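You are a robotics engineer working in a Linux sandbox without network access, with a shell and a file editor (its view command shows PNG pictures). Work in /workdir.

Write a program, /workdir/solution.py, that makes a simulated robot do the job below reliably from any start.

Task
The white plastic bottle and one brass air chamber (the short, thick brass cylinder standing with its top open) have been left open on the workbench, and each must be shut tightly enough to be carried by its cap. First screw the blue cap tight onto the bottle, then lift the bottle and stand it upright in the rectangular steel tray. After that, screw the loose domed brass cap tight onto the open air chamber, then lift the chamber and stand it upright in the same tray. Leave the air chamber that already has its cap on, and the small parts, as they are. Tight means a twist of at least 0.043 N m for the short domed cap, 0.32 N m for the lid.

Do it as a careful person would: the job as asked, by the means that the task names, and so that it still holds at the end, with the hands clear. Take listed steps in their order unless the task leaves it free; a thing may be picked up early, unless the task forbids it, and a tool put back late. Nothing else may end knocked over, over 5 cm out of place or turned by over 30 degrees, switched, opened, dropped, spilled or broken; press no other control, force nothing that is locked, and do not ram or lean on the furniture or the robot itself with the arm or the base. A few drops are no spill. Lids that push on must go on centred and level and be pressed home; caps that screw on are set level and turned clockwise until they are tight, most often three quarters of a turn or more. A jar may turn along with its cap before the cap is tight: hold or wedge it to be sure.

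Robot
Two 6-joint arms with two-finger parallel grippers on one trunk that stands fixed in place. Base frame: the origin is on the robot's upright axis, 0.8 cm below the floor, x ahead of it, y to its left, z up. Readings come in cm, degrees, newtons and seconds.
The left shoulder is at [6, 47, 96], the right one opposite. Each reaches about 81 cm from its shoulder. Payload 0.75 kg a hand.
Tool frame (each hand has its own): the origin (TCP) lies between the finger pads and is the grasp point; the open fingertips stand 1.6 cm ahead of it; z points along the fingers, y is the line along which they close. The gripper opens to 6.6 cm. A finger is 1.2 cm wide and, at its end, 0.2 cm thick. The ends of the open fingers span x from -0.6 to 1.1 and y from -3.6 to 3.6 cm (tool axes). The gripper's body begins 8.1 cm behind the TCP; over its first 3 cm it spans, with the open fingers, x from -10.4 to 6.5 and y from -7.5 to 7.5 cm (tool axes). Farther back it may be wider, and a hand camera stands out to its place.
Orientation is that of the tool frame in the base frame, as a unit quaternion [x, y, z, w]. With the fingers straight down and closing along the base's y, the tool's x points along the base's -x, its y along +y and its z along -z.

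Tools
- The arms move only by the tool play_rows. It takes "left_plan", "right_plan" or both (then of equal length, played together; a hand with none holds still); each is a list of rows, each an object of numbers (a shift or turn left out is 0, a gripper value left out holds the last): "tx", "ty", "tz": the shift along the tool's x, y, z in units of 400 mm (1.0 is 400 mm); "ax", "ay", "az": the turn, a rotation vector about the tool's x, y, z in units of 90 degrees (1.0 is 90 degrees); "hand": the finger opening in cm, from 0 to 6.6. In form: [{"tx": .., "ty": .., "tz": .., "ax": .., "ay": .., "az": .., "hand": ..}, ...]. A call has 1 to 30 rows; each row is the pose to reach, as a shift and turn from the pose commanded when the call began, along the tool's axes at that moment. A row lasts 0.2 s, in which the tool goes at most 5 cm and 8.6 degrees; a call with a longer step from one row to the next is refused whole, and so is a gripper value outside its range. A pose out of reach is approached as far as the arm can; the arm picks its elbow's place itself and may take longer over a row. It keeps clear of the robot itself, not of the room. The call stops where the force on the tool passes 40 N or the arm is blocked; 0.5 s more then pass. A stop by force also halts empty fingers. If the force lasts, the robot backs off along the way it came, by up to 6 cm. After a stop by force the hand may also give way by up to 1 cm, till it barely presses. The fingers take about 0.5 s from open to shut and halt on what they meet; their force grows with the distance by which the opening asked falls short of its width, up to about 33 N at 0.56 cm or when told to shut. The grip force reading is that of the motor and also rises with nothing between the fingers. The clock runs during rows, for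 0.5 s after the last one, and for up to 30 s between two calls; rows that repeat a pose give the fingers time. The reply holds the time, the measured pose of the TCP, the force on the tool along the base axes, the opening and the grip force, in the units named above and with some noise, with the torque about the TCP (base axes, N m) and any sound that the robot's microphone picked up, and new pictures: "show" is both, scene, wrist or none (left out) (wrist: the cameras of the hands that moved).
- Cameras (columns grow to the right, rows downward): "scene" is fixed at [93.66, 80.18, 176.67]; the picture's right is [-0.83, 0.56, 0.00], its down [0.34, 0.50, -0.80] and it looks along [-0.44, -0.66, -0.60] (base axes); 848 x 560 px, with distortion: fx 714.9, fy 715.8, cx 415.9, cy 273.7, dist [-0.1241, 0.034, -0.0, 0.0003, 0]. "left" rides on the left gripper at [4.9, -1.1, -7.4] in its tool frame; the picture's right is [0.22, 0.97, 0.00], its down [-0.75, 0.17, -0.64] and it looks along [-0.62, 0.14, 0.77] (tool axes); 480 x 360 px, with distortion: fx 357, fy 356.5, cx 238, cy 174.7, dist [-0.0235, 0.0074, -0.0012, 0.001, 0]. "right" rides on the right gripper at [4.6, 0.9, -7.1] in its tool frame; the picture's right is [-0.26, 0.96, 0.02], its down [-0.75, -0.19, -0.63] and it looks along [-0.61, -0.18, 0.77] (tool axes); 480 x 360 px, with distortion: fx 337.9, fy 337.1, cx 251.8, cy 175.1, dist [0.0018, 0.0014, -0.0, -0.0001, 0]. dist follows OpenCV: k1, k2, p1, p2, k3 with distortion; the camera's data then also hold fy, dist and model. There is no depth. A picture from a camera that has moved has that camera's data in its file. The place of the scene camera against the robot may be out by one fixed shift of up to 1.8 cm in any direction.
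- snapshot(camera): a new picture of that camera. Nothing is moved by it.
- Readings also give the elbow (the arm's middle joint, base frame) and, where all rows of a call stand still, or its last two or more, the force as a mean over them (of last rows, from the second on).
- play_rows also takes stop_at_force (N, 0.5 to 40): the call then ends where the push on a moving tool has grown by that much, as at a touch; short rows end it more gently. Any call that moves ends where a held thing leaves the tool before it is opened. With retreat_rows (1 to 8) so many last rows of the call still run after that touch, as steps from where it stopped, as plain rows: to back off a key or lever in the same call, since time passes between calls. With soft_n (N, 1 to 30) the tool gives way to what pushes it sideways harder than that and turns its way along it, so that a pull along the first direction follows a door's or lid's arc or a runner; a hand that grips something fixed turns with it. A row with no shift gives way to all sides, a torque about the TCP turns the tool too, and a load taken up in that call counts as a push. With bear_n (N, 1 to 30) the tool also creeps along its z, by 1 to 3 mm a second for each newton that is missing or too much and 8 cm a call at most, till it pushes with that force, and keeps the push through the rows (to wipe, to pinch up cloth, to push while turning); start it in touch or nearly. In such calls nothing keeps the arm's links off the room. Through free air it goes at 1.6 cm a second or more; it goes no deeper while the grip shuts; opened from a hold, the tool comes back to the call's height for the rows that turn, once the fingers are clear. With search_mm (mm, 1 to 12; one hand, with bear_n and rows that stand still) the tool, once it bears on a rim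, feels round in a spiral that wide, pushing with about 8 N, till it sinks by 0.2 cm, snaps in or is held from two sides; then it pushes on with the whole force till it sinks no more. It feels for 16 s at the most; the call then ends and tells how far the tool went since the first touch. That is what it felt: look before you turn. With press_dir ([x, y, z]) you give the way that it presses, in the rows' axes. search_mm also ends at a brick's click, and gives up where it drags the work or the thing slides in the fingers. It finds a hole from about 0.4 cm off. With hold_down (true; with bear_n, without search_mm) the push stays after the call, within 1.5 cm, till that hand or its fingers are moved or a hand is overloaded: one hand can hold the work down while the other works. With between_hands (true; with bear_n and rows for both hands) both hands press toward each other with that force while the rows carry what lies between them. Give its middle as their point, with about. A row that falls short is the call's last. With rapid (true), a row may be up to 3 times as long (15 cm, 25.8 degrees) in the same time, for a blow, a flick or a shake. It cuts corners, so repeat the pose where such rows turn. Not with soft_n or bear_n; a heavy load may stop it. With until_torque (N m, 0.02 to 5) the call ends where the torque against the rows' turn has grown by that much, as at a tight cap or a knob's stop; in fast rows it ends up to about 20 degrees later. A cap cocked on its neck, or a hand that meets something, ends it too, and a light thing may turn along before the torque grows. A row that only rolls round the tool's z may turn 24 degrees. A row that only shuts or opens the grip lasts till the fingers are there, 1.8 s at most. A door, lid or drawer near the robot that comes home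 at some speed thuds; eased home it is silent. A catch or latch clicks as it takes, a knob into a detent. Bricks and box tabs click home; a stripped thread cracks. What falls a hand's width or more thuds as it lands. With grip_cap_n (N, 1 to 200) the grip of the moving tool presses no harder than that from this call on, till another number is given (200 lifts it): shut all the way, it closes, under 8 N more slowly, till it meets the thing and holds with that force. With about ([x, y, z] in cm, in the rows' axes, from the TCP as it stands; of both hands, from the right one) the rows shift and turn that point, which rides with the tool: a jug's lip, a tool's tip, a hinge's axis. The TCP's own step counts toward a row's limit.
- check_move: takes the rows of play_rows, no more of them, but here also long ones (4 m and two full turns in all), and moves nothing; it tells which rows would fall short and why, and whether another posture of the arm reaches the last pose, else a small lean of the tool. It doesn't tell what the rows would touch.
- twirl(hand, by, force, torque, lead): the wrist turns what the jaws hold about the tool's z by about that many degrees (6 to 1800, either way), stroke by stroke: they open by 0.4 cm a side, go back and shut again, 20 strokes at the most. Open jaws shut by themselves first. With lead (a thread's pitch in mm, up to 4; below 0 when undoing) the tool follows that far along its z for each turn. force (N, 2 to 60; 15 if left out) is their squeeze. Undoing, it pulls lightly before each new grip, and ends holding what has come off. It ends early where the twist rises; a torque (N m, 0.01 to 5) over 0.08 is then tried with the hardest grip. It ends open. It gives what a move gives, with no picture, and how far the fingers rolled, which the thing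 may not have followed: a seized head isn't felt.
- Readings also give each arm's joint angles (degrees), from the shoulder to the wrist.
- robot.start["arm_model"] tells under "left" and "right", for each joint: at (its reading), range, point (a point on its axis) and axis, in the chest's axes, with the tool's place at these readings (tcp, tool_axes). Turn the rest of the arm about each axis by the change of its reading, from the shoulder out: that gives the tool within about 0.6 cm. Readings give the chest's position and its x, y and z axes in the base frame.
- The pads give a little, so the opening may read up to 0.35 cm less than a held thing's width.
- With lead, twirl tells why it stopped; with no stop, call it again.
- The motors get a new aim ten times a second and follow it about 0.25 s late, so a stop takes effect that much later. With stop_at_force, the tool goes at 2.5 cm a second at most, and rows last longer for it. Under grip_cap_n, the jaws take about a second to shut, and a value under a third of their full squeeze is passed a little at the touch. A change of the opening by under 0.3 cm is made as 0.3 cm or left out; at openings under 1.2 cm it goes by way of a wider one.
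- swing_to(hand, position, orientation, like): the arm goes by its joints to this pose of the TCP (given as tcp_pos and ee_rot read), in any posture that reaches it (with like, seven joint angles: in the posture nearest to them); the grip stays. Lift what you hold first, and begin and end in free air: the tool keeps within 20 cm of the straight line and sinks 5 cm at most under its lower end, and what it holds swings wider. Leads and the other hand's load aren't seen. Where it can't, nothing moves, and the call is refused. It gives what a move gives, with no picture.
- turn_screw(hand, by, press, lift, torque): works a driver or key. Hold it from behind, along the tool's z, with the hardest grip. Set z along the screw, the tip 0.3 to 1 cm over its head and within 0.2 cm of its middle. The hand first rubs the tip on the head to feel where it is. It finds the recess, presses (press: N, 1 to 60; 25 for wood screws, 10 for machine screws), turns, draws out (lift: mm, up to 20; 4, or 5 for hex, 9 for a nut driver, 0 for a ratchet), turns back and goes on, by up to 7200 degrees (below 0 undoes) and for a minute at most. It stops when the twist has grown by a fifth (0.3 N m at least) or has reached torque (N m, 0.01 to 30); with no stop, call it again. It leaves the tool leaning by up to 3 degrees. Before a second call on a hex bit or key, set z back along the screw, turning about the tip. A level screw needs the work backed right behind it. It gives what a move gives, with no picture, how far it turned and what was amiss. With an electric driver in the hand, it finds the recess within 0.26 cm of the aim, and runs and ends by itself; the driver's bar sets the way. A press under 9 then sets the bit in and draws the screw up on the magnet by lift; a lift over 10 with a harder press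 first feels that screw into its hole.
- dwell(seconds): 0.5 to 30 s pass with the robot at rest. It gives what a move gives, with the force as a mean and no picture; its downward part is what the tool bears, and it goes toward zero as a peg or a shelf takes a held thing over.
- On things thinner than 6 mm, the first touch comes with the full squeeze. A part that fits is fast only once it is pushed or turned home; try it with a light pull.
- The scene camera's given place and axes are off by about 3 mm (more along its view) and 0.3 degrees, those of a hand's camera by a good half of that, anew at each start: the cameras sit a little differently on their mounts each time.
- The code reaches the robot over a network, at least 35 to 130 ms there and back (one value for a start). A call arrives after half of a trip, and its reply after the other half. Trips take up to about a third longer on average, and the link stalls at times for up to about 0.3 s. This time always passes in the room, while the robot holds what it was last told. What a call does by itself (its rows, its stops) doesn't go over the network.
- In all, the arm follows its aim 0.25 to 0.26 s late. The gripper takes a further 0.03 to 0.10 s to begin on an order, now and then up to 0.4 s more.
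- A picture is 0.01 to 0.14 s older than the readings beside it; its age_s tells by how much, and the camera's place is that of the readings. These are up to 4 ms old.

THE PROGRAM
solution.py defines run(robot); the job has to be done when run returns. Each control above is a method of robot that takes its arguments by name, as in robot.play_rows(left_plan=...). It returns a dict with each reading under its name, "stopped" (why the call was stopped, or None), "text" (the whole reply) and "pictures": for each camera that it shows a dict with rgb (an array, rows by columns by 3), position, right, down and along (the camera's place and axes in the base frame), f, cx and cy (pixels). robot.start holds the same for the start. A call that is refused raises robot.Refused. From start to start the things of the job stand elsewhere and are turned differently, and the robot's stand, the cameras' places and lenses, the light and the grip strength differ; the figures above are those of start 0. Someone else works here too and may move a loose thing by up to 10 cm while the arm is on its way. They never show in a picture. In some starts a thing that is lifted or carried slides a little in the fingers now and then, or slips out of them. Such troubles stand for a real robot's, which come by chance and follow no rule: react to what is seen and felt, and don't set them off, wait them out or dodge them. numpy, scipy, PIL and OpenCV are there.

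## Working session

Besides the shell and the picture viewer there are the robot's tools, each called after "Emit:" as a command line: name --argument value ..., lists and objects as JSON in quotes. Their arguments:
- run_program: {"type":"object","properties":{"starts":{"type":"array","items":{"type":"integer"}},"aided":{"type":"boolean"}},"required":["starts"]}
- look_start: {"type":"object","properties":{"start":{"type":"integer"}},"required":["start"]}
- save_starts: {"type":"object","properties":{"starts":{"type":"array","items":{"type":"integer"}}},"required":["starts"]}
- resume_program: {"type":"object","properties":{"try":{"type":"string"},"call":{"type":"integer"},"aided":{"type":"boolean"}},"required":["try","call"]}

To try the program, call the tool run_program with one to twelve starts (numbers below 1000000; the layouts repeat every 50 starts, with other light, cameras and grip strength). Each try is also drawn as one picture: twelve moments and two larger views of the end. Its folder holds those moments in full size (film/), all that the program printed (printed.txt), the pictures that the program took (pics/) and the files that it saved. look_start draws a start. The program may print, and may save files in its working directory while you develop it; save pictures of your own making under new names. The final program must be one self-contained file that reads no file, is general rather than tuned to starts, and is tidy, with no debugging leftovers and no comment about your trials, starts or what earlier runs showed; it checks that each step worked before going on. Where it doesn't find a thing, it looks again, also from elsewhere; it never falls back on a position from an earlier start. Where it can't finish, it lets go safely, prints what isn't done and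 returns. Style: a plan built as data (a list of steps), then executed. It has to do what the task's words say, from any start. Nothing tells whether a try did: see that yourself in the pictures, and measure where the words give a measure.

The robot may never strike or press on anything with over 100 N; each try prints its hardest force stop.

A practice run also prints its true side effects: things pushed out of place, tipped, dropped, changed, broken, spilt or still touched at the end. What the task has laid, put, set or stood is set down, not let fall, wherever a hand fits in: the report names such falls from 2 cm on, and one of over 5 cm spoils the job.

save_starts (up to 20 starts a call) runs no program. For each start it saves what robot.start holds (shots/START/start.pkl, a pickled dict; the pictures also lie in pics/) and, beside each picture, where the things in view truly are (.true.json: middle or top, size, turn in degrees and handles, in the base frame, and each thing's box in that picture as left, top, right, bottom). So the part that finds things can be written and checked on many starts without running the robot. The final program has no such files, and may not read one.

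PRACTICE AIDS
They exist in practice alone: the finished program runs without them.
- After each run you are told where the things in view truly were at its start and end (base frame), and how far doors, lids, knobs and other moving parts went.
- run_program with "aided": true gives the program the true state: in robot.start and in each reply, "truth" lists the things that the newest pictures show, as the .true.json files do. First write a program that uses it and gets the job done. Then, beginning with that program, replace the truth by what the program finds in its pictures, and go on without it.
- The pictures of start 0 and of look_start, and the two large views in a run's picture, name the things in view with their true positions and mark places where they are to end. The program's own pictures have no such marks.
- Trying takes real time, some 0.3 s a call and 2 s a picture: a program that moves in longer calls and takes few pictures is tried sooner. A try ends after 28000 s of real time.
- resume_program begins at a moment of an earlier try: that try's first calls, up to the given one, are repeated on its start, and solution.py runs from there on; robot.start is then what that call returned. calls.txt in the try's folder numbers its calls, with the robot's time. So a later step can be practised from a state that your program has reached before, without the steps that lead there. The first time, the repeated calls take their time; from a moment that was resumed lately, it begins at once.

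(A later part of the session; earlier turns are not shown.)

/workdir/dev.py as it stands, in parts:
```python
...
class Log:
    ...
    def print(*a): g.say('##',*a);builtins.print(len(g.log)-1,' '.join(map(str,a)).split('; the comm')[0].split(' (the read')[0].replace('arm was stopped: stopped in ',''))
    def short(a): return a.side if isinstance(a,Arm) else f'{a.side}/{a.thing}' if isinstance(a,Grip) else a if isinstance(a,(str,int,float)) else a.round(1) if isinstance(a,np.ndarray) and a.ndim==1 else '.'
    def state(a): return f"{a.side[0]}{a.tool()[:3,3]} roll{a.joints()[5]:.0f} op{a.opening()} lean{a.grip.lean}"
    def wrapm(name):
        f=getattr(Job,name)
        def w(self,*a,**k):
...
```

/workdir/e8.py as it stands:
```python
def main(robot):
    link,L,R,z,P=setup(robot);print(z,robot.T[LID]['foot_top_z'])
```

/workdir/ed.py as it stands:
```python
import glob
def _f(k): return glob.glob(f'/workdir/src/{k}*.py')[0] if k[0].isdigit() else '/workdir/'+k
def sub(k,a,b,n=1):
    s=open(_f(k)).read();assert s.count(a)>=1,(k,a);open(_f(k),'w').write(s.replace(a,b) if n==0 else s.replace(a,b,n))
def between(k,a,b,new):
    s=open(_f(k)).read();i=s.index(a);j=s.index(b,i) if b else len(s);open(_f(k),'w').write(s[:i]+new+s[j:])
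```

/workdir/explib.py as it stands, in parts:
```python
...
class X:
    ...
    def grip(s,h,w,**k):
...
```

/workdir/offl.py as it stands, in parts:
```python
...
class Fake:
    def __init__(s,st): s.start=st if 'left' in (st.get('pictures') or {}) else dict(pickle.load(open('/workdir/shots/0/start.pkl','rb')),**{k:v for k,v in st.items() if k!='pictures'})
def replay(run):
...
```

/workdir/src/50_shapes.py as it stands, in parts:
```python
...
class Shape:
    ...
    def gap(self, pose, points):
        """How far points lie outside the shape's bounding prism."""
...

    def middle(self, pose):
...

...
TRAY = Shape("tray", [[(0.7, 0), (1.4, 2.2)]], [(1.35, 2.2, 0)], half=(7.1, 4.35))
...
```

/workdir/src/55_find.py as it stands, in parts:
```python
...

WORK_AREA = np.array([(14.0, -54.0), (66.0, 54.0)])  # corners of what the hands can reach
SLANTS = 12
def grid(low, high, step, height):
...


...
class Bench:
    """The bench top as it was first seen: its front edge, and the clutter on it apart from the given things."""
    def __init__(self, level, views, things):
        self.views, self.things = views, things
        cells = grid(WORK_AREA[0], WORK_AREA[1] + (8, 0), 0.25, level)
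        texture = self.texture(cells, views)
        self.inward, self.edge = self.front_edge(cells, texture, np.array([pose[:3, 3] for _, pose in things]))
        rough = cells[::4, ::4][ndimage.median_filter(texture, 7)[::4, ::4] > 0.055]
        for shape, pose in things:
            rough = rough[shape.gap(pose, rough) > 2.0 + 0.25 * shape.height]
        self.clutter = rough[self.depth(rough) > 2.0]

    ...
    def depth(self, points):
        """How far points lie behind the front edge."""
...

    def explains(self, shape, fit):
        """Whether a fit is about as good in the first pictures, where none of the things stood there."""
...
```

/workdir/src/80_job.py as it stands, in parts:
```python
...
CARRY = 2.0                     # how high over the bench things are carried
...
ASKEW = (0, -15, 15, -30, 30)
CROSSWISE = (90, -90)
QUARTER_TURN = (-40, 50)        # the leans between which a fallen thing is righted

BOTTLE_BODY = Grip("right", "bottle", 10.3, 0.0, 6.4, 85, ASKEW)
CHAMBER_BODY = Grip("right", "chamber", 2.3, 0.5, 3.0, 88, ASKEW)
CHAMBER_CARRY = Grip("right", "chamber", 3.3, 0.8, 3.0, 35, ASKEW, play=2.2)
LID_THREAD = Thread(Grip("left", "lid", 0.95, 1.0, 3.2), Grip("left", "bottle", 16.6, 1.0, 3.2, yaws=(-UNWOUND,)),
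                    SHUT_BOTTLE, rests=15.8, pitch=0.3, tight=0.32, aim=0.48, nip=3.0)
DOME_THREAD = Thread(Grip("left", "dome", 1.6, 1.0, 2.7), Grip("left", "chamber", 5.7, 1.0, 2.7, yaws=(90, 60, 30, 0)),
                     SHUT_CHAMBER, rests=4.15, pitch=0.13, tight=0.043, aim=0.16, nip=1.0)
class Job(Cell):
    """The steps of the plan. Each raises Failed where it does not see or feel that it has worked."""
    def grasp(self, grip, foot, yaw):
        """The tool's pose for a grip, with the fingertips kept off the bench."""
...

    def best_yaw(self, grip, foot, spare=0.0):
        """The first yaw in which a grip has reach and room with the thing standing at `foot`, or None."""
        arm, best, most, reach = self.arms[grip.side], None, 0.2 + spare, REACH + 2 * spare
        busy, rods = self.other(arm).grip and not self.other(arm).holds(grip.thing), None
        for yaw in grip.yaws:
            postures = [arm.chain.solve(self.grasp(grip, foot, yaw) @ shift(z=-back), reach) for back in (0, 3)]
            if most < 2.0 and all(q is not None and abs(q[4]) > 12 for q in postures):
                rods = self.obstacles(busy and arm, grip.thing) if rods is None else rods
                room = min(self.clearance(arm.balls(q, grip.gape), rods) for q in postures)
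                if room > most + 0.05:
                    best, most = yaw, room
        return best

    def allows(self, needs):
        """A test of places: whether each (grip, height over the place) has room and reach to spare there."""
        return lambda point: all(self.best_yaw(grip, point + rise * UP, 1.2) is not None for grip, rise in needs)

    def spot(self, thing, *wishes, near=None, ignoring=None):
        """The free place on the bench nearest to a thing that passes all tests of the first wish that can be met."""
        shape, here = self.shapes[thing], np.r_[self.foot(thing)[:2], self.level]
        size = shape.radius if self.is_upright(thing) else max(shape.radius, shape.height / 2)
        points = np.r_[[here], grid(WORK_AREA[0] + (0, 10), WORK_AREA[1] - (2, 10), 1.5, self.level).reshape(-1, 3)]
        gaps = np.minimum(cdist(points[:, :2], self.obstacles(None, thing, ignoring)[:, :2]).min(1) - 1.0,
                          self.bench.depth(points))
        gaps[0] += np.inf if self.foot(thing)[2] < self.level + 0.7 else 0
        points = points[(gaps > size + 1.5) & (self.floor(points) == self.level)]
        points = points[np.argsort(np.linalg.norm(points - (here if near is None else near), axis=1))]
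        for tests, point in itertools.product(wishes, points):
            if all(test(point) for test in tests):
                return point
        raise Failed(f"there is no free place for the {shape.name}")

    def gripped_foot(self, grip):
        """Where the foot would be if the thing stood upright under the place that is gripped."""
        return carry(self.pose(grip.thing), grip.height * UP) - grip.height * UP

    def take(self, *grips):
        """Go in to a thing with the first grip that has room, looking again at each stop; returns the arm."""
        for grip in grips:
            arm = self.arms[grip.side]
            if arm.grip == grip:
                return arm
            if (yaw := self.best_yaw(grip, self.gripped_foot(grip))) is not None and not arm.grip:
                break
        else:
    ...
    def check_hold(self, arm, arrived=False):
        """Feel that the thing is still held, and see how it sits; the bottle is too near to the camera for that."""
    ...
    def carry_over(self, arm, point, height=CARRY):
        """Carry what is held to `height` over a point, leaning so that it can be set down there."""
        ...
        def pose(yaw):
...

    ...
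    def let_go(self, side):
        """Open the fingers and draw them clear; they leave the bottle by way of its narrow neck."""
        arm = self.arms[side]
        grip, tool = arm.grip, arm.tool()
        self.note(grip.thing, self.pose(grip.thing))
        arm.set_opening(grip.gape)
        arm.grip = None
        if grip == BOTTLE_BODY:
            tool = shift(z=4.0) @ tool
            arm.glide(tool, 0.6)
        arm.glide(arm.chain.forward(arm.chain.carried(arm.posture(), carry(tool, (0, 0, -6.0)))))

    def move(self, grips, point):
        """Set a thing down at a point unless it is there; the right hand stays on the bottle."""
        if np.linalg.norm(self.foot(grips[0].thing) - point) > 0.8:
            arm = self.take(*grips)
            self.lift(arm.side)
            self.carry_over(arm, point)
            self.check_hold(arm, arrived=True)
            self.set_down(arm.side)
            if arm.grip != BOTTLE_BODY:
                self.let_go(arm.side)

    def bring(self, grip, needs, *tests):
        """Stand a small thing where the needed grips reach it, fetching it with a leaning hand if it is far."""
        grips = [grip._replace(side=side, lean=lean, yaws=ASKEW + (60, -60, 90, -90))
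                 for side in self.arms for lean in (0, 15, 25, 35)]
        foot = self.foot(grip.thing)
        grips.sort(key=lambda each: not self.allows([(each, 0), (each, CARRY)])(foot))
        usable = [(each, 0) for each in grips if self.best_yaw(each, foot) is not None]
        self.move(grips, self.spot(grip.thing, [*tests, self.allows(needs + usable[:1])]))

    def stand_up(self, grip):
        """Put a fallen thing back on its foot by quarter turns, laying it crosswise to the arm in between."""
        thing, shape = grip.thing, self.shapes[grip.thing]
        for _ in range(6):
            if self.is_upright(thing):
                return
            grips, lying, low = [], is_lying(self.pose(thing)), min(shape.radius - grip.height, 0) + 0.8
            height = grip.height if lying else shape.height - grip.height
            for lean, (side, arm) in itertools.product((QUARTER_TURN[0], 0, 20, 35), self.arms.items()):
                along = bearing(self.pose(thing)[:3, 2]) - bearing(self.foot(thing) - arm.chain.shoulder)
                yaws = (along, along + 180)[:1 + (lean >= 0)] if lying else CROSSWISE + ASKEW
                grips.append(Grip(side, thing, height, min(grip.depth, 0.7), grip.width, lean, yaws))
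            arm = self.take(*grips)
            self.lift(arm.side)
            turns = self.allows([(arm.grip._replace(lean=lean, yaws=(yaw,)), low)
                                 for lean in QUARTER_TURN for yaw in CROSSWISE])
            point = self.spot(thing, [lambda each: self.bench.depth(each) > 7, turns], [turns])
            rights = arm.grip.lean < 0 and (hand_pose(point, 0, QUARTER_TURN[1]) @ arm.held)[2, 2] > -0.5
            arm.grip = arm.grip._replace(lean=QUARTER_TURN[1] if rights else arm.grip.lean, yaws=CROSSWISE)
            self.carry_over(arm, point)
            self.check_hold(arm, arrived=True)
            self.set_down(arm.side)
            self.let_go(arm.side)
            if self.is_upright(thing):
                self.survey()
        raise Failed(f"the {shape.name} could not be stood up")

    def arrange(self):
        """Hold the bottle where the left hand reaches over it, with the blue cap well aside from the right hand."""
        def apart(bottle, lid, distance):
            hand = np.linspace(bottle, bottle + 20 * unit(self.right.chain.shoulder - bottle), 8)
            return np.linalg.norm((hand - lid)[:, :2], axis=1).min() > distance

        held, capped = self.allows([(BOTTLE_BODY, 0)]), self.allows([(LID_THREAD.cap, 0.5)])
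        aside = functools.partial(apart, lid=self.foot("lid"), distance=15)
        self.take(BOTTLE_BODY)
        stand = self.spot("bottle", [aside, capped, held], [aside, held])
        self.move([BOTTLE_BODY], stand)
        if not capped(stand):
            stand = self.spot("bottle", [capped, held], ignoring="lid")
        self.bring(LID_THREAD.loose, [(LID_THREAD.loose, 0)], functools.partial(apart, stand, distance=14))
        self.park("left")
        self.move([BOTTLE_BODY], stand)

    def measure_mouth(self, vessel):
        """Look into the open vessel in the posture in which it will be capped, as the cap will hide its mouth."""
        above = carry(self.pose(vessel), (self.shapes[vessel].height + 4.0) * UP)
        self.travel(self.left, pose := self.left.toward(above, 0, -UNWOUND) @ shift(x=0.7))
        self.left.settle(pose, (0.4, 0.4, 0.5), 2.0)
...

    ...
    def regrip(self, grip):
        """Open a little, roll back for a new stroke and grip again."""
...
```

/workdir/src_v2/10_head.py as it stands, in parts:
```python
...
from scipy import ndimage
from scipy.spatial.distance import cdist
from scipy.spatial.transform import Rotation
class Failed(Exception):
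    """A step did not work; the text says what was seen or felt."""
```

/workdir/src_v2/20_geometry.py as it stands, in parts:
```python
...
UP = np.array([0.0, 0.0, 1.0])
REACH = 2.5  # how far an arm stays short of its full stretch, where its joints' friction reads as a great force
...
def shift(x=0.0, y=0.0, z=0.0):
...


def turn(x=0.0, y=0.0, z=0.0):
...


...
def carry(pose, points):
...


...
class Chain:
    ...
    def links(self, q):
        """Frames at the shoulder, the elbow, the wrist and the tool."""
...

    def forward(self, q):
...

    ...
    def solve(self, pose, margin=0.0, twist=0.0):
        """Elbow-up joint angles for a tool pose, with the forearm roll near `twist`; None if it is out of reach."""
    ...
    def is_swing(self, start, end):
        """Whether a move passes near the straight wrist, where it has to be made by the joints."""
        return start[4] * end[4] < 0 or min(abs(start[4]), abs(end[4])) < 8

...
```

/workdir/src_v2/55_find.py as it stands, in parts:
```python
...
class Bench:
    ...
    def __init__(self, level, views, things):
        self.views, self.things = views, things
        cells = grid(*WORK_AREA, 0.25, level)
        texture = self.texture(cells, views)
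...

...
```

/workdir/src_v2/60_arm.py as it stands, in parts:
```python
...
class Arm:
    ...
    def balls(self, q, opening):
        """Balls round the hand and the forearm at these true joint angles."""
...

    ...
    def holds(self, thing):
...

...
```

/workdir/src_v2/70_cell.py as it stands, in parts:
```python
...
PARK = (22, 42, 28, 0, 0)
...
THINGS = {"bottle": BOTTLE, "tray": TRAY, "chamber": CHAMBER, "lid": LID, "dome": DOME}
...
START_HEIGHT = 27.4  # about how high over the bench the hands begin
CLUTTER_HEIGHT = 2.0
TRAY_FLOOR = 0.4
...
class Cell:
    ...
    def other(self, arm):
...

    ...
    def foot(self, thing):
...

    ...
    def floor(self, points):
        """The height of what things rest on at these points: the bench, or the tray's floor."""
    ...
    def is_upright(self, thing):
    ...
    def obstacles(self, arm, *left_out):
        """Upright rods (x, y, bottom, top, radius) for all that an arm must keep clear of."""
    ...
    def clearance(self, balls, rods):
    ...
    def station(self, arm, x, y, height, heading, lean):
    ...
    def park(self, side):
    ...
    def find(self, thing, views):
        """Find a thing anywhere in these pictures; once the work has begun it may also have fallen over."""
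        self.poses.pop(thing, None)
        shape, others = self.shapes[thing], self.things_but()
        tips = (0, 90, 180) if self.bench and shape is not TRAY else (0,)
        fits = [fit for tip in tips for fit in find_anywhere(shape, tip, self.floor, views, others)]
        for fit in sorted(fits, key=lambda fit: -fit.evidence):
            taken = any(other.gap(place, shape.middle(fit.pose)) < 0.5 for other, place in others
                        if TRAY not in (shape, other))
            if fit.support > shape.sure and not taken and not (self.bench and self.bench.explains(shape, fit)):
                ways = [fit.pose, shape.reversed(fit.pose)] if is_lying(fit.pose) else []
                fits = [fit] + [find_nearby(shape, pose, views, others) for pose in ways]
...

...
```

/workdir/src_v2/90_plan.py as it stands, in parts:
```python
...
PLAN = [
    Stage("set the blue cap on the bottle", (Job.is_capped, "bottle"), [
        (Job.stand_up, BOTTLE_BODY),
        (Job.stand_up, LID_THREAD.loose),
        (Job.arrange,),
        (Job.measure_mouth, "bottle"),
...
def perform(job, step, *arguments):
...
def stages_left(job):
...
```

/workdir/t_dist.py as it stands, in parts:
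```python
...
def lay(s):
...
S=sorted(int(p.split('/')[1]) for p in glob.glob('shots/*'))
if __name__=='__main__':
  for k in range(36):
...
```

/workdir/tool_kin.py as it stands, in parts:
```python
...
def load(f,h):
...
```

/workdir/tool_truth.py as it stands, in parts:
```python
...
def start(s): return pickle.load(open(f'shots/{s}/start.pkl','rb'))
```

View /workdir/v/cl.png

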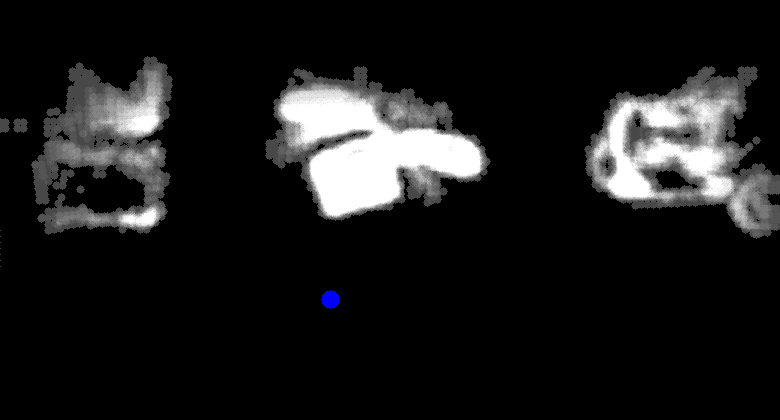

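```bash
cd /workdir && export OMP_NUM_THREADS=1 OPENBLAS_NUM_THREADS=1 && cat > sim.py <<'E'
"""planner-only simulation: ideal arms, no vision.  python sim.py [v] start:dx:dy ..."""
from offl import *
import t_dist,builtins
ST=pickle.load(open('/workdir/shots/0/start.pkl','rb'))
P=np.concatenate(pickle.load(open('/workdir/clutter.pkl','rb')));u,c=np.unique(P.round(),axis=0,return_counts=True);CL=u[c>5]*[1,1,0]
CL=np.r_[CL,grid((-7,57),(13,73),1.5,0).reshape(-1,3)]
class Ideal(Arm):
    def joints(s): return s.q
    def posture(s): return s.q
    def opening(s): return s.op
    def tool(s): return s.chain.forward(s.q)
    def swing(s,q): s.q=q
    def follow(s,steps): s.q=s.q+np.sum(steps,0)
    def settle(s,pose,*a,**k):
        q=s.chain.solve(pose,twist=s.q[3]);s.q=s.q if q is None else q
        d=s.chain.upper+s.chain.fore-np.linalg.norm(s.chain.links(s.q)[2][:3,3]-s.chain.shoulder);s.least=min(s.least,d if q is not None else -1)
    def set_opening(s,w): s.op=w
    def roll(s,d,*a,**k): s.q=s.q+[0,0,0,0,0,d]
    def bear(s,*a,**k): pass
class Sim(Job):
    def __init__(s,start,dx,dy,verbose=False,moves={}):
        Job.__init__(s,Fake(ST));s.verbose=verbose;s.takes=0
        d=t_dist.lay(start);d.setdefault('T',np.r_[d['L'][:2]+[0,-36],30.])
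        s.level=[t for t in json.load(open(f'/workdir/shots/{start}/pics/000_scene.true.json'))['things'] if t['name']=='lid'][0]['foot_top_z'][0]
        F=shift(d['L'][0]+dx,d['L'][1]+dy,s.level)@turn(z=d['L'][2]+90)
        for k,n in zip('BTCLD',THINGS): s.poses[n]=shift(*d[k][:2]+[dx,dy]+moves.get(k,0),s.level)@turn(z=d[k][2])
        b=s.bench=Bench.__new__(Bench);b.inward=F[:3,0];b.edge=F[:3,3]@b.inward-10.4;c=carry(F,CL);b.clutter=c[(c[:,0]<74)&(abs(c[:,1])<54)]
        for a in s.arms.values(): a.__class__=Ideal;a.q=a.solve(s.station(a,*PARK));a.op=6.6;a.least=99
        s.link=lambda *a,**k:None
    def look(s,arm): return None
    def sees(s,*a,**k): return True
    def sees_in_hand(s,arm): return True
    def confirm(s,*a): pass
    def survey(s): s.park('left');s.park('right')
    def close(s,grip):
        a=s.arms[grip.side];a.set_opening=lambda w:setattr(a,'op',grip.width-.3);Job.close(s,grip);del a.set_opening
    def lift(s,side):
        s.takes+=1;Job.lift(s,side);g=s.arms[side].grip
        if s.verbose: print('  lift',side,g.thing,g.lean,s.foot(g.thing)[:2].round(1),end='')
    def set_down(s,side):
        Job.set_down(s,side)
        if s.verbose: print(' ->',s.foot(s.arms[side].grip.thing)[:2].round(1))
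    def tighten(s,t): s.regrip(t.cap);s.tight.add(t.cap.thing)
import json
def go(start,dx,dy,verbose=False,moves={},prep=None):
    j=Sim(start,dx,dy,verbose,moves);t=time.time()
    if prep and prep(j) is False: return None
    try:
        for st in stages_left(j):
            for step in st.steps: perform(j,*step)
        r='ok'
    except Failed as f: r=f'FAIL {PLAN.index(st)}.{step[0].__name__}: {f}'
    return f'{start}:{dx}:{dy} {r} lifts{j.takes} least {j.left.least:.1f} {j.right.least:.1f} {time.time()-t:.0f}s'
if __name__=='__main__':
    v=sys.argv[1]=='v'
    for a in sys.argv[1+v:]: print(go(*map(int,(a+':0:0').split(':')[:3]),v))
E
python sim.py v 0 56 62 500012 67 68 120 176; python - <<'E'
from sim import *
j=Sim(176,0,0);print(j.level,j.bench.edge,j.left.chain.upper,j.left.chain.fore,j.left.chain.hand)
for m in (1,1.5,2,2.5,3,4.9):
    o=[]
    for g,back in ((LID_THREAD.cap,0),(LID_THREAD.cap,3.5),(BOTTLE_BODY,0),(DOME_THREAD.cap,3.5),(CHAMBER_CARRY,0)):
        a=j.arms[g.side];o.append(max(r for r in np.arange(30,99,.1) if a.chain.solve(j.grasp(g,np.r_[a.chain.shoulder[:2]+[r,0],j.level],0)@shift(z=-back),m) is not None))
    print(m,np.round(o,1))
E
```

```text
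  lift right bottle 85 [50.4  3.6] -> [51.5  2.5]
  lift left lid 0 [41.7 14.5] -> [48.5 25. ]
  lift right bottle 85 [51.5  2.5] -> [36.5 16. ]
0:0:0 FAIL 1.tighten: the cap of the capped bottle did not come tight lifts3 least 5.2 10.0 1s
  lift left lid 15 [42.5  5.7] -> [51.5 23.5]
  lift right bottle 85 [ 37.6 -14.6] -> [38.  17.5]
56:0:0 FAIL 1.tighten: the cap of the capped bottle did not come tight lifts2 least 5.2 8.1 1s
  lift right bottle 85 [ 40.4 -16.6] -> [38.  17.5]
62:0:0 FAIL 0.arrange: there is no free place for the blue cap lifts1 least 99.0 8.0 2s
  lift right bottle 85 [35.7 -1.6] -> [ 42.5 -27.5]
  lift left lid 0 [37.8  6.5] -> [48.5 20.5]
  lift right bottle 85 [ 42.5 -27.5] -> [33.5 13. ]
500012:0:0 FAIL 1.tighten: the cap of the capped bottle did not come tight lifts3 least 5.1 14.0 3s
  lift left lid 0 [40.1  8.6] -> [48.5 19. ]
  lift right bottle 85 [ 34.4 -14.9] -> [35.  14.5]
67:0:0 FAIL 1.tighten: the cap of the capped bottle did not come tight lifts2 least 5.2 12.0 1s
68:0:0 FAIL 0.arrange: there is no free place for the bottle lifts0 least 99.0 18.6 0s
88.5 43.04964107363459 30.583502088544407 30.003381476093658 19.981626560417947
1 [51.4 49.2 79.3 55.1 70.1]
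1.5 [50.8 48.6 78.8 54.5 69.5]
2 [50.2 48.  78.3 54.  69. ]
2.5 [49.6 47.4 77.8 53.4 68.5]
3 [49.1 46.7 77.3 52.9 68. ]
4.9 [46.8 44.4 75.4 50.8 66.1]Traceback (most recent call last):
  File "/workdir/sim.py", line 56, in <module>
    for a in sys.argv[1+v:]: print(go(*map(int,(a+':0:0').split(':')[:3]),v))
                                   ~~^^^^^^^^^^^^^^^^^^^^^^^^^^^^^^^^^^^^^^^
  File "/workdir/sim.py", line 46, in go
    j=Sim(start,dx,dy,verbose,moves);t=time.time()
  File "/workdir/sim.py", line 26, in __init__
    for k,n in zip('BTCLD',THINGS): s.poses[n]=shift(*d[k][:2]+[dx,dy]+moves.get(k,0),s.level)@turn(z=d[k][2])
                                                      ~^^^
KeyError: 'D'
```

```bash
cd /workdir && export OMP_NUM_THREADS=1 OPENBLAS_NUM_THREADS=1 && python - <<'E'
from ed import *
sub('55','WORK_AREA = np.array([(14.0, -54.0), (66.0, 54.0)])','WORK_AREA = np.array([(14.0, -54.0), (78.0, 54.0)])')
sub('55','cells = grid(WORK_AREA[0], WORK_AREA[1] + (8, 0), 0.25, level)','cells = grid(*WORK_AREA, 0.25, level)')
sub('10','from scipy.spatial.distance','from scipy.spatial import cKDTree\nfrom scipy.spatial.distance')
sub('70','''            taken = any(other.gap(place, shape.middle(fit.pose)) < 0.5 for other, place in others
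                        if TRAY not in (shape, other))
            if fit.support > shape.sure and not taken and not (self.bench and self.bench.explains(shape, fit)):
''','''            middle = shape.middle(fit.pose)
            far = min(np.linalg.norm(middle - arm.chain.shoulder) for arm in self.arms.values()) > 69 + shape.height / 2
            taken = any(other.gap(place, middle) < 0.5 for other, place in others if TRAY not in (shape, other))
            if fit.support > shape.sure and not (far or taken or self.bench and self.bench.explains(shape, fit)):
''')
sub('80','''QUARTER_TURN = (-40, 50) ''','''SPARES = (1.2, 0.6, 0.15)       # the room that a hand is to have to spare, from the best to the least
QUARTER_TURN = (-40, 50) ''')
sub('80','0.2 + spare, REACH + 2 * spare','0.2 + spare, REACH - 1 + 2.8 * spare')
between('80','    def allows(','    def gripped_foot','''    def allows(self, needs):
        """A test of places: whether each (grip, height over the place) has room and reach to spare there."""
        return lambda point, spare: all(self.best_yaw(grip, point + rise * UP, spare) is not None
                                        for grip, rise in needs)

    def easiest(self, grips, *points):
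        """Those of the grips that have the most to spare for lifting a thing at each of these places."""
        for spare in SPARES:
            if found := [grip for grip in grips
                         if all(self.allows([(grip, 0), (grip, CARRY)])(point, spare) for point in points)]:
                return found
        return grips

    def spot(self, thing, *wishes, near=None, ignoring=None):
        """The free place on the bench nearest to a thing that passes all tests of the first wish that can be met."""
        shape, here = self.shapes[thing], np.r_[self.foot(thing)[:2], self.level]
        size = shape.radius if self.is_upright(thing) else max(shape.radius, shape.height / 2)
        taken = cKDTree(self.obstacles(None, thing, ignoring)[:, :2])
        for spare in SPARES:
            cells = grid(WORK_AREA[0] + (0, 10), WORK_AREA[1] - 10, spare + 0.3, self.level)
            points = np.r_[[here], cells.reshape(-1, 3)]
            gaps = np.minimum(taken.query(points[:, :2])[0] - 1.3 - spare, self.bench.depth(points) + 1.5 - 2.5 * spare)
            gaps[0] += np.inf if self.foot(thing)[2] < self.level + 0.7 else 0
            points = points[(gaps > size) & (self.floor(points) == self.level)]
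            points = points[np.argsort(np.linalg.norm(points - (here if near is None else near), axis=1))]
            for tests, point in itertools.product(wishes, points):
                if all(test(point, spare) for test in tests):
                    return point
        raise Failed(f"there is no free place for the {shape.name}")

''')
between('80','    def move(','    def stand_up','''    def move(self, grips, point):
        """Set a thing down at a point unless it is there; the right hand stays on the bottle till it is needed."""
        foot = self.foot(grips[0].thing)
        if np.linalg.norm(foot - point) > 0.8:
            grips = self.easiest(grips, foot, point)
            if self.arms[grips[0].side].grip not in (None, grips[0]):
                self.let_go(grips[0].side)
            arm = self.take(*grips)
            self.lift(arm.side)
            self.carry_over(arm, point)
            self.check_hold(arm, arrived=True)
            self.set_down(arm.side)
            if arm.grip != BOTTLE_BODY:
                self.let_go(arm.side)

    def bring(self, grip, needs, *tests):
        """Stand a small thing where the needed grips reach it; from afar, leaning hands fetch it and pass it on."""
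        grips = [grip._replace(side=side, lean=lean, yaws=ASKEW + (60, -60, 90, -90))
                 for side in self.arms for lean in (0, 15, 25, 35)]
        for halfway in ([[self.allows([(each, CARRY) for each in grips if each.lean == 35])]], []):
            carriers = [self.allows([(each, 0), (each, CARRY)]) for each in self.easiest(grips, self.foot(grip.thing))]
            direct = [*tests, self.allows(needs), lambda *place: any(test(*place) for test in carriers)]
            self.move(grips, self.spot(grip.thing, direct, *halfway))

''')
sub('80','[lambda each: self.bench.depth(each) > 7, turns]','[lambda each, _: self.bench.depth(each) > 7, turns]')
between('80','        held, capped = self.allows','    def measure_mouth','''        held, capped = self.allows([(BOTTLE_BODY, 0)]), self.allows([(LID_THREAD.cap, 0.2)])
        aside = [lambda point, _, lid=self.foot("lid"): apart(point, lid, 15)]
        self.take(BOTTLE_BODY)
        stand = self.spot("bottle", aside + [capped, held], aside + [held])
        self.move([BOTTLE_BODY], stand)
        if not capped(stand, SPARES[0]):
            stand = self.spot("bottle", [capped, held], ignoring="lid")
        self.bring(LID_THREAD.loose, [(LID_THREAD.loose, 0)], lambda point, _: apart(stand, point, 14))
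        self.park("left")
        self.take(BOTTLE_BODY)
        self.move([BOTTLE_BODY], stand)

''')
sub('sim.py',"d.setdefault('T'","d.setdefault('D',d['L']+turn(z=d['L'][2]+90)[:3,:3]@[2.9,15,0]);d.setdefault('T'")
sub('sim.py','perform(j,*step)','getattr(j,step[0].__name__)(*step[1:])')
E
awk 'length>120{print FILENAME": "FNR}' src/*.py; python sim.py v 0 62 68 120 176
```

```text
  lift right bottle 85 [50.4  3.6] -> [51.5  2.5]
  lift left lid 0 [41.7 14.5] -> [48.5 25. ]
  lift right bottle 85 [51.5  2.5] -> [36.5 16. ]
  lift left lid 0.0 [48.5 25. ]  lift right bottle 85 [36.5 16. ] -> [ 49.6 -11.2]
  lift left chamber 15 [50.9 18.6] -> [48.5 20.5]
  lift left dome 0.0 [44.6 29.5]  lift left chamber 0.0 [48.5 20.5] -> [38. 10.]
  lift right chamber 35 [38. 10.] -> [ 43.1 -16. ]
0:0:0 ok lifts9 least 5.2 5.1 4s
  lift right bottle 85 [ 40.4 -16.6] -> [38.  17.5]
  lift right lid 15 [42.5 -8.6] -> [45.9 -5.7]
62:0:0 FAIL 0.arrange: there is no free place for the blue cap lifts2 least 99.0 6.1 48s
  lift left lid 25 [50.9  7.3] -> [53. 28.]
  lift right bottle 85 [53.6 -7.9] -> [43.2 17.2]
  lift left lid 0.0 [53. 28.]  lift right bottle 85 [43.2 17.2] -> [ 55.  -24.5]
  lift left chamber 35 [56.9 10.7] -> [47.  17.5]
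  lift left dome 15 [55.1 22.1] -> [53. 25.]
  lift left dome 0.0 [53. 25.]  lift left chamber 0.0 [47.  17.5] -> [45.5 17.5]
  lift left chamber 15 [45.5 17.5] -> [44.  7.]
  lift right chamber 35 [44.  7.] -> [ 47.3 -27.2]
68:0:0 ok lifts10 least 1.6 4.4 4s
  lift left lid 15 [38.1  1. ] -> [48.5 16. ]
  lift right bottle 85 [ 29. -17.] -> [33.5 11.5]
  lift left lid 0.0 [48.5 16. ]  lift right bottle 85 [33.5 11.5] -> [ 39.3 -37.7]
  lift left chamber 25 [49.3  4.1] -> [41. 10.]
  lift left dome 0.0 [41.8 15.8]  lift left chamber 0.0 [41. 10.] -> [38. 10.]
  lift right chamber 35 [38. 10.] -> [ 33.1 -32.4]
120:0:0 ok lifts8 least 4.9 5.4 4s
  lift right bottle 85 [46.7  8.9] -> [48.5 -5. ]
176:0:0 FAIL 0.arrange: there is no free place for the bottle lifts1 least 99.0 10.9 2s
```

```bash
cd /workdir && export OMP_NUM_THREADS=1 OPENBLAS_NUM_THREADS=1 && python - <<'E'
from sim import *
j=Sim(176,0,0)
for lean in (0,15,25,35):
    g=LID_THREAD.loose._replace(lean=lean)
    print(lean,[(r,(lambda q:q is not None and round(q[4]))(j.left.chain.solve(j.grasp(g,np.r_[j.left.chain.shoulder[:2]+[r,0],j.level],0)))) for r in range(35,70,5)])
for y in (17,18,19,20,21):
    x=(j.bench.edge+2.075-y*j.bench.inward[1])/j.bench.inward[0];p=np.r_[x,y,j.level];o=[]
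    for g,up in ((LID_THREAD.cap,3.2),(LID_THREAD.cap,0),(BOTTLE_BODY,0)):
        a=j.arms[g.side];T=j.grasp(g,p+up*UP,0);o.append(60.587-np.linalg.norm(T[:3,3]-a.chain.hand*T[:3,2]-a.chain.shoulder))
    print(p,np.round(o,1))
print([round(Sim(s,0,0).bench.depth(Sim(s,0,0).foot('bottle')),1) for s in range(36)])
E
```

```text
0 [(35, 60), (40, 64), (45, 69), (50, 75), (55, 84), (60, False), (65, False)]
15 [(35, 42), (40, 44), (45, 48), (50, 52), (55, 59), (60, 67), (65, False)]
25 [(35, 29), (40, 30), (45, 33), (50, 37), (55, 42), (60, 49), (65, 60)]
35 [(35, 15), (40, 15), (45, 18), (50, 21), (55, 26), (60, 32), (65, 40)]
[45.75 17.   88.5 ] [0.7 2.4 5. ]
[45.78 18.   88.5 ] [1.2 2.9 4.1]
[45.82 19.   88.5 ] [1.6 3.4 3.3]
[45.85 20.   88.5 ] [2.1 3.8 2.4]
[45.89 21.   88.5 ] [2.5 4.3 1.5]
[np.float64(19.1), np.float64(13.1), np.float64(8.5), np.float64(7.2), np.float64(17.4), np.float64(4.2), np.float64(7.0), np.float64(19.7), np.float64(7.2), np.float64(18.5), np.float64(8.0), np.float64(1.1), np.float64(8.3), np.float64(12.3), np.float64(2.9), np.float64(1.0), np.float64(8.1), np.float64(5.9), np.float64(14.2), np.float64(8.5), np.float64(2.3), np.float64(17.8), np.float64(9.3), np.float64(1.0), np.float64(11.8), np.float64(17.8), np.float64(3.4), np.float64(16.2), np.float64(11.2), np.float64(4.1), np.float64(2.9), np.float64(12.3), np.float64(7.6), np.float64(2.0), np.float64(14.9), np.float64(18.4)]
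```

```bash
cd /workdir && export OMP_NUM_THREADS=1 OPENBLAS_NUM_THREADS=1 && python - <<'E'
from ed import *
sub('80','SPARES = (1.2, 0.6, 0.15)       # the room that a hand is to have to spare, from the best to the least','SPARES = (1.0, 0.6, 0.25)       # shares of the usual margins of room and reach, tried in turn')
sub('80','0.2 + spare, REACH - 1 + 2.8 * spare','0.2 + 1.2 * spare, REACH - 1 + 3.4 * spare')
between('80','            cells = grid(WORK_AREA[0] + (0, 10)','            points = points[np.argsort','''            cells = grid(WORK_AREA[0] + (0, 10), WORK_AREA[1] - 10, 1.5 * spare, self.level)
            points = np.r_[[here], cells.reshape(-1, 3)]
            free = taken.query(points[:, :2])[0] > size + 1.0 + 1.5 * spare
            free &= self.bench.depth(points) > (size + 1.5) * spare
            free[0] |= self.foot(thing)[2] < self.level + 0.7
            points = points[free & (self.floor(points) == self.level)]
''')
E
awk 'length>120{print FILENAME": "FNR}' src/*.py; python sim.py v 68 176;  python - <<'E'
from sim import *
j=Sim(62,0,0,True)
try: j.arrange()
except Failed as f: print(f)
grips = [LID_THREAD.loose._replace(side=side, lean=lean, yaws=ASKEW + (60, -60, 90, -90)) for side in j.arms for lean in (0, 15, 25, 35)]
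print([(g.side,g.lean) for g in j.easiest(grips,j.foot('lid'))],j.foot('lid'))
E
```

```text
  lift left lid 25 [50.9  7.3] -> [51.5 28. ]
  lift right bottle 85 [53.6 -7.9] -> [42.5 16.8]
  lift left lid 0.0 [51.5 28. ]  lift right bottle 85 [42.5 16.7] -> [ 55.  -24.5]
  lift left chamber 35 [56.9 10.7] -> [47.  17.5]
  lift left dome 15 [55.1 22.1] -> [53. 25.]
  lift left dome 0.0 [53. 25.]  lift left chamber 0.0 [47.  17.5] -> [45.5 17.5]
  lift left chamber 15 [45.5 17.5] -> [45.5  5.5]
  lift right chamber 35 [45.5  5.5] -> [ 47.3 -27.2]
68:0:0 ok lifts10 least 1.9 4.7 5s
  lift right bottle 85 [46.7  8.9] -> [48.5 -5. ]
176:0:0 FAIL 0.arrange: there is no free place for the bottle lifts1 least 99.0 10.9 2s
  lift right bottle 85 [ 40.4 -16.6] -> [38.  17.5]
  lift right lid 15 [42.5 -8.6] -> [46.2 -5.8]
there is no free place for the blue cap
[('right', 15), ('right', 25), ('right', 35)] [46.25 -5.75 88.9 ]
```

```bash
cd /workdir && export OMP_NUM_THREADS=1 OPENBLAS_NUM_THREADS=1 && python - <<'E'
from ed import *
between('80','    def move(','            self.lift(arm.side)','''    def move(self, grips, point):
        """Set a thing down at a point unless it is there; the right hand stays on the bottle."""
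        foot = self.foot(grips[0].thing)
        if np.linalg.norm(foot - point) > 0.8:
            arm = self.take(*self.easiest(grips, foot, point))
''')
between('80','        for halfway in','    def stand_up','''        both_hands = [[self.allows([(each, CARRY) for each in grips if each.lean == lean])] for lean in (25, 35)]
        for halfway in (both_hands, []):
            usable = self.easiest(grips, self.foot(grip.thing))
            if self.arms[usable[0].side].holds("bottle"):
                self.let_go(usable[0].side)
            carriers = [self.allows([(each, 0), (each, CARRY)]) for each in usable if each.side == usable[0].side]
            direct = [*tests, self.allows(needs), lambda *place: any(test(*place) for test in carriers)]
            self.move(grips, self.spot(grip.thing, direct, *halfway))

''')
E
python sim.py v 62; python - <<'E'
from sim import *
j=Sim(176,0,0,True)
try: j.arrange()
except Failed as f: print(f)
p=np.r_[45.1,20,j.level];print(j.bench.depth(p),j.best_yaw(LID_THREAD.cap,p+.2*UP,.25),j.best_yaw(BOTTLE_BODY,p,.25))
print(j.right.chain.solve(j.grasp(BOTTLE_BODY,p,0)),j.right.chain.low,j.right.chain.high,j.left.chain.solve(j.grasp(LID_THREAD.cap,p+3.2*UP,150)))
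E
```

```text
  lift right bottle 85 [ 40.4 -16.6] -> [38.  17.5]
  lift right lid 15 [42.5 -8.6] -> [39.5 -5. ]
  lift left lid 25 [39.5 -5. ] -> [51.5 22. ]
  lift left lid 0.0 [51.5 22. ]  lift right bottle 85 [38.  17.5] -> [ 47.7 -30.5]
  lift right chamber 35 [51.4 -0.2] -> [38.   8.5]
  lift left dome 15 [45.8  6.4] -> [44.  11.5]
  lift left dome 0.0 [44.  11.5]  lift left chamber 0.0 [38.   8.5] -> [36.5  8.5]
  lift right chamber 35 [36.5  8.5] -> [ 40.2 -33.5]
62:0:0 ok lifts10 least 5.1 5.2 7s
  lift right bottle 85 [46.7  8.9] -> [48.5 -5. ]
there is no free place for the bottle
1.3248952908766114 150.0 None
[59.73 57.1  45.92  0.   -8.03  0.  ] [-175. -104.    2. -175. -105. -175.] [175.  70. 178. 175. 126. 175.] [ -34.65   27.19   44.73    0.    108.08 -150.  ]
```

```bash
cd /workdir && export OMP_NUM_THREADS=1 OPENBLAS_NUM_THREADS=1 && python - <<'E'
from ed import *
between('80','    def best_yaw','    def allows','''    def best_yaw(self, grip, foot, spare=0.0):
        """The first yaw in which a grip has reach, room and a bent wrist with the thing standing at `foot`, or None."""
        arm, best, most, reach = self.arms[grip.side], None, 0.2 + 1.2 * spare, REACH - 1 + 3.4 * spare
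        busy, rods = self.other(arm).grip and not self.other(arm).holds(grip.thing), None
        for yaw in grip.yaws:
            postures = [arm.chain.solve(self.grasp(grip, foot, yaw) @ shift(z=-back), reach) for back in (0, 3)]
            if all(q is not None for q in postures):
                rods = self.obstacles(busy and arm, grip.thing) if rods is None else rods
                room = min(min(self.clearance(arm.balls(q, grip.gape), rods), abs(q[4]) / 3 - 2) for q in postures)
                if room > 2.0:
                    return yaw
                if room > most + 0.05:
                    best, most = yaw, room
        return best

''')
sub('20','abs(end[4])) < 8','abs(end[4])) < 6')
E
awk 'length>120{print FILENAME": "FNR}' src/*.py; python sim.py v 176
cat > t_many.py <<'E'
from sim import *
rng=np.random.default_rng(int(sys.argv[1]));n=0
while n<int(sys.argv[2]):
    s=int(rng.integers(36));dx=int(rng.choice([-5,0,0,5,5,10,10,15,20]));dy=int(rng.choice([-20,-15,-10,-5,-5,0,0,5,10]));d=t_dist.lay(s)
    r={k:[np.hypot(v[0]+dx-6,v[1]+dy-y) for y in (47,-47)] for k,v in d.items()}
    if max(min(v) for v in r.values())>66.5 or d['L'][0]+dx>55: continue
    n+=1;print(go(s,dx,dy),flush=True)
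E
(python t_many.py 1 60 > o1 & python t_many.py 2 60 > o2; wait); grep -c " ok " o1 o2; grep -h FAIL o1 o2
```

```text
  lift right bottle 85 [46.7  8.9] -> [48.5 -5. ]
  lift left lid 25 [53.8  9.1] -> [54.5 31. ]
  lift right bottle 85 [48.5 -5. ] -> [45.1 19.7]
  lift left lid 0.0 [54.5 31. ]  lift right bottle 85 [45.1 19.7] -> [ 62.1 -23.4]
  lift left chamber 35 [66.3 21.5] -> [53. 28.]
  lift left dome 15 [57.3 24. ] -> [51.5 22. ]
  lift left dome 0.0 [51.5 22. ]  lift left chamber 0.0 [53. 28.] -> [46.4 19. ]
  lift left chamber 25 [46.4 19. ] -> [47.  4.]
  lift right chamber 35 [47.  4.] -> [ 55.2 -27.7]
176:0:0 ok lifts11 least 1.9 1.8 6s
o1:59
o2:60
24:15:5 FAIL 0.arrange: no hand has room to grip the bottle lifts0 least 99.0 99.0 0s
```

```bash
cd /workdir && export OMP_NUM_THREADS=1 OPENBLAS_NUM_THREADS=1; python - <<'E'
from ed import *
between('70','        for fit in sorted(fits, key=lambda fit: -fit.evidence):','                ways = ','''        for fit in sorted(fits, key=odds, reverse=True):
            taken = any(other.gap(place, shape.middle(fit.pose)) < 0.5 for other, place in others
                        if TRAY not in (shape, other))
            if fit.support > shape.sure and not taken and not (self.bench and self.bench.explains(shape, fit)):
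''')
sub('70','''        self.poses.pop(thing, None)
''','''        def odds(fit):
            distance = min(np.linalg.norm(fit.pose[:3, 3] - arm.chain.shoulder) for arm in self.arms.values())
            return fit.evidence * (1.0 if distance < EASY_REACH else 0.5)

        self.poses.pop(thing, None)
''')
sub('70','CLUTTER_HEIGHT = 2.0','EASY_REACH = 67.0    # the things of the job are seldom farther than this from both shoulders\nCLUTTER_HEIGHT = 2.0')
sub('80','for lean in (0, 15, 25, 35)]','for lean in (0, 15, 25, 35, 50)]')
sub('80','        if grip == BOTTLE_BODY:\n','        if grip in (BOTTLE_BODY, BOTTLE_FETCH):\n')
sub('80','CHAMBER_BODY = Grip','BOTTLE_FETCH = BOTTLE_BODY._replace(side="left")\nCHAMBER_BODY = Grip')
sub('80','''        self.take(BOTTLE_BODY)
        stand = ''','''        if not held(self.foot("bottle"), SPARES[-1]):
            self.move([BOTTLE_FETCH], self.spot("bottle", [held, self.allows([(BOTTLE_FETCH, 0)])]))
        self.take(BOTTLE_BODY)
        stand = ''')
E
python sim.py v 24:15:5
cat > t_many2.py <<'E'
from sim import *
rng=np.random.default_rng(int(sys.argv[1]));n=0
while n<int(sys.argv[2]):
    s=int(rng.choice([k for k in t_dist.S]));mv=(turn(z=rng.uniform(0,360))[:2,0]*rng.uniform(5,10)).round(1);k=rng.choice(list('CCCCBBLDT'));th=dict(zip('BTCLD',THINGS))[k]
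    def prep(j):
        sh=j.shapes[th];f=j.foot(th)
        return bool(j.bench.depth(f)>sh.radius+sh.half.max()-1.5 and sh.gap(j.pose(th),j.obstacles(None,th)[:,:3]*[1,1,0]+(j.level+1)*UP).min()>.7 and min(np.linalg.norm(f-a.chain.shoulder) for a in j.arms.values())<72 and (k=='T' or j.floor(f)==j.level))
    r=go(s,0,0,False,{k:mv},prep)
    if r: n+=1;print(r,k,mv,flush=True)
E
(python t_many2.py 1 80 > o1 & python t_many2.py 2 80 > o2; wait); grep -c " ok " o1 o2; grep -h FAIL o1 o2
```

```text
  lift left bottle 85 [53.7 16.6] -> [51.5 13. ]
  lift right bottle 85 [51.5 13. ] -> [48.5  8.5]
  lift left lid 0 [52.  23.2] -> [53.  26.5]
  lift right bottle 85 [48.5  8.5] -> [43.3 16. ]
  lift left lid 0.0 [53.  26.5]  lift right bottle 85 [43.2 16. ] -> [62.9 -8.3]
  lift left chamber 15 [55.9 33.1] -> [54.5 32.5]
  lift left dome 0.0 [54.3 38.4]  lift left chamber 0.0 [54.5 32.5] -> [45.5 17.5]
  lift left chamber 25 [45.5 17.5] -> [47.  4.]
  lift right chamber 35 [47.  4.] -> [ 55.8 -12.1]
24:15:5 ok lifts11 least 1.9 4.9 4s
o1:80
o2:80
```

```bash
cd /workdir && cat src/*.py dev.py > solution.py && python -c "import solution"
```

```text
(no output)
```

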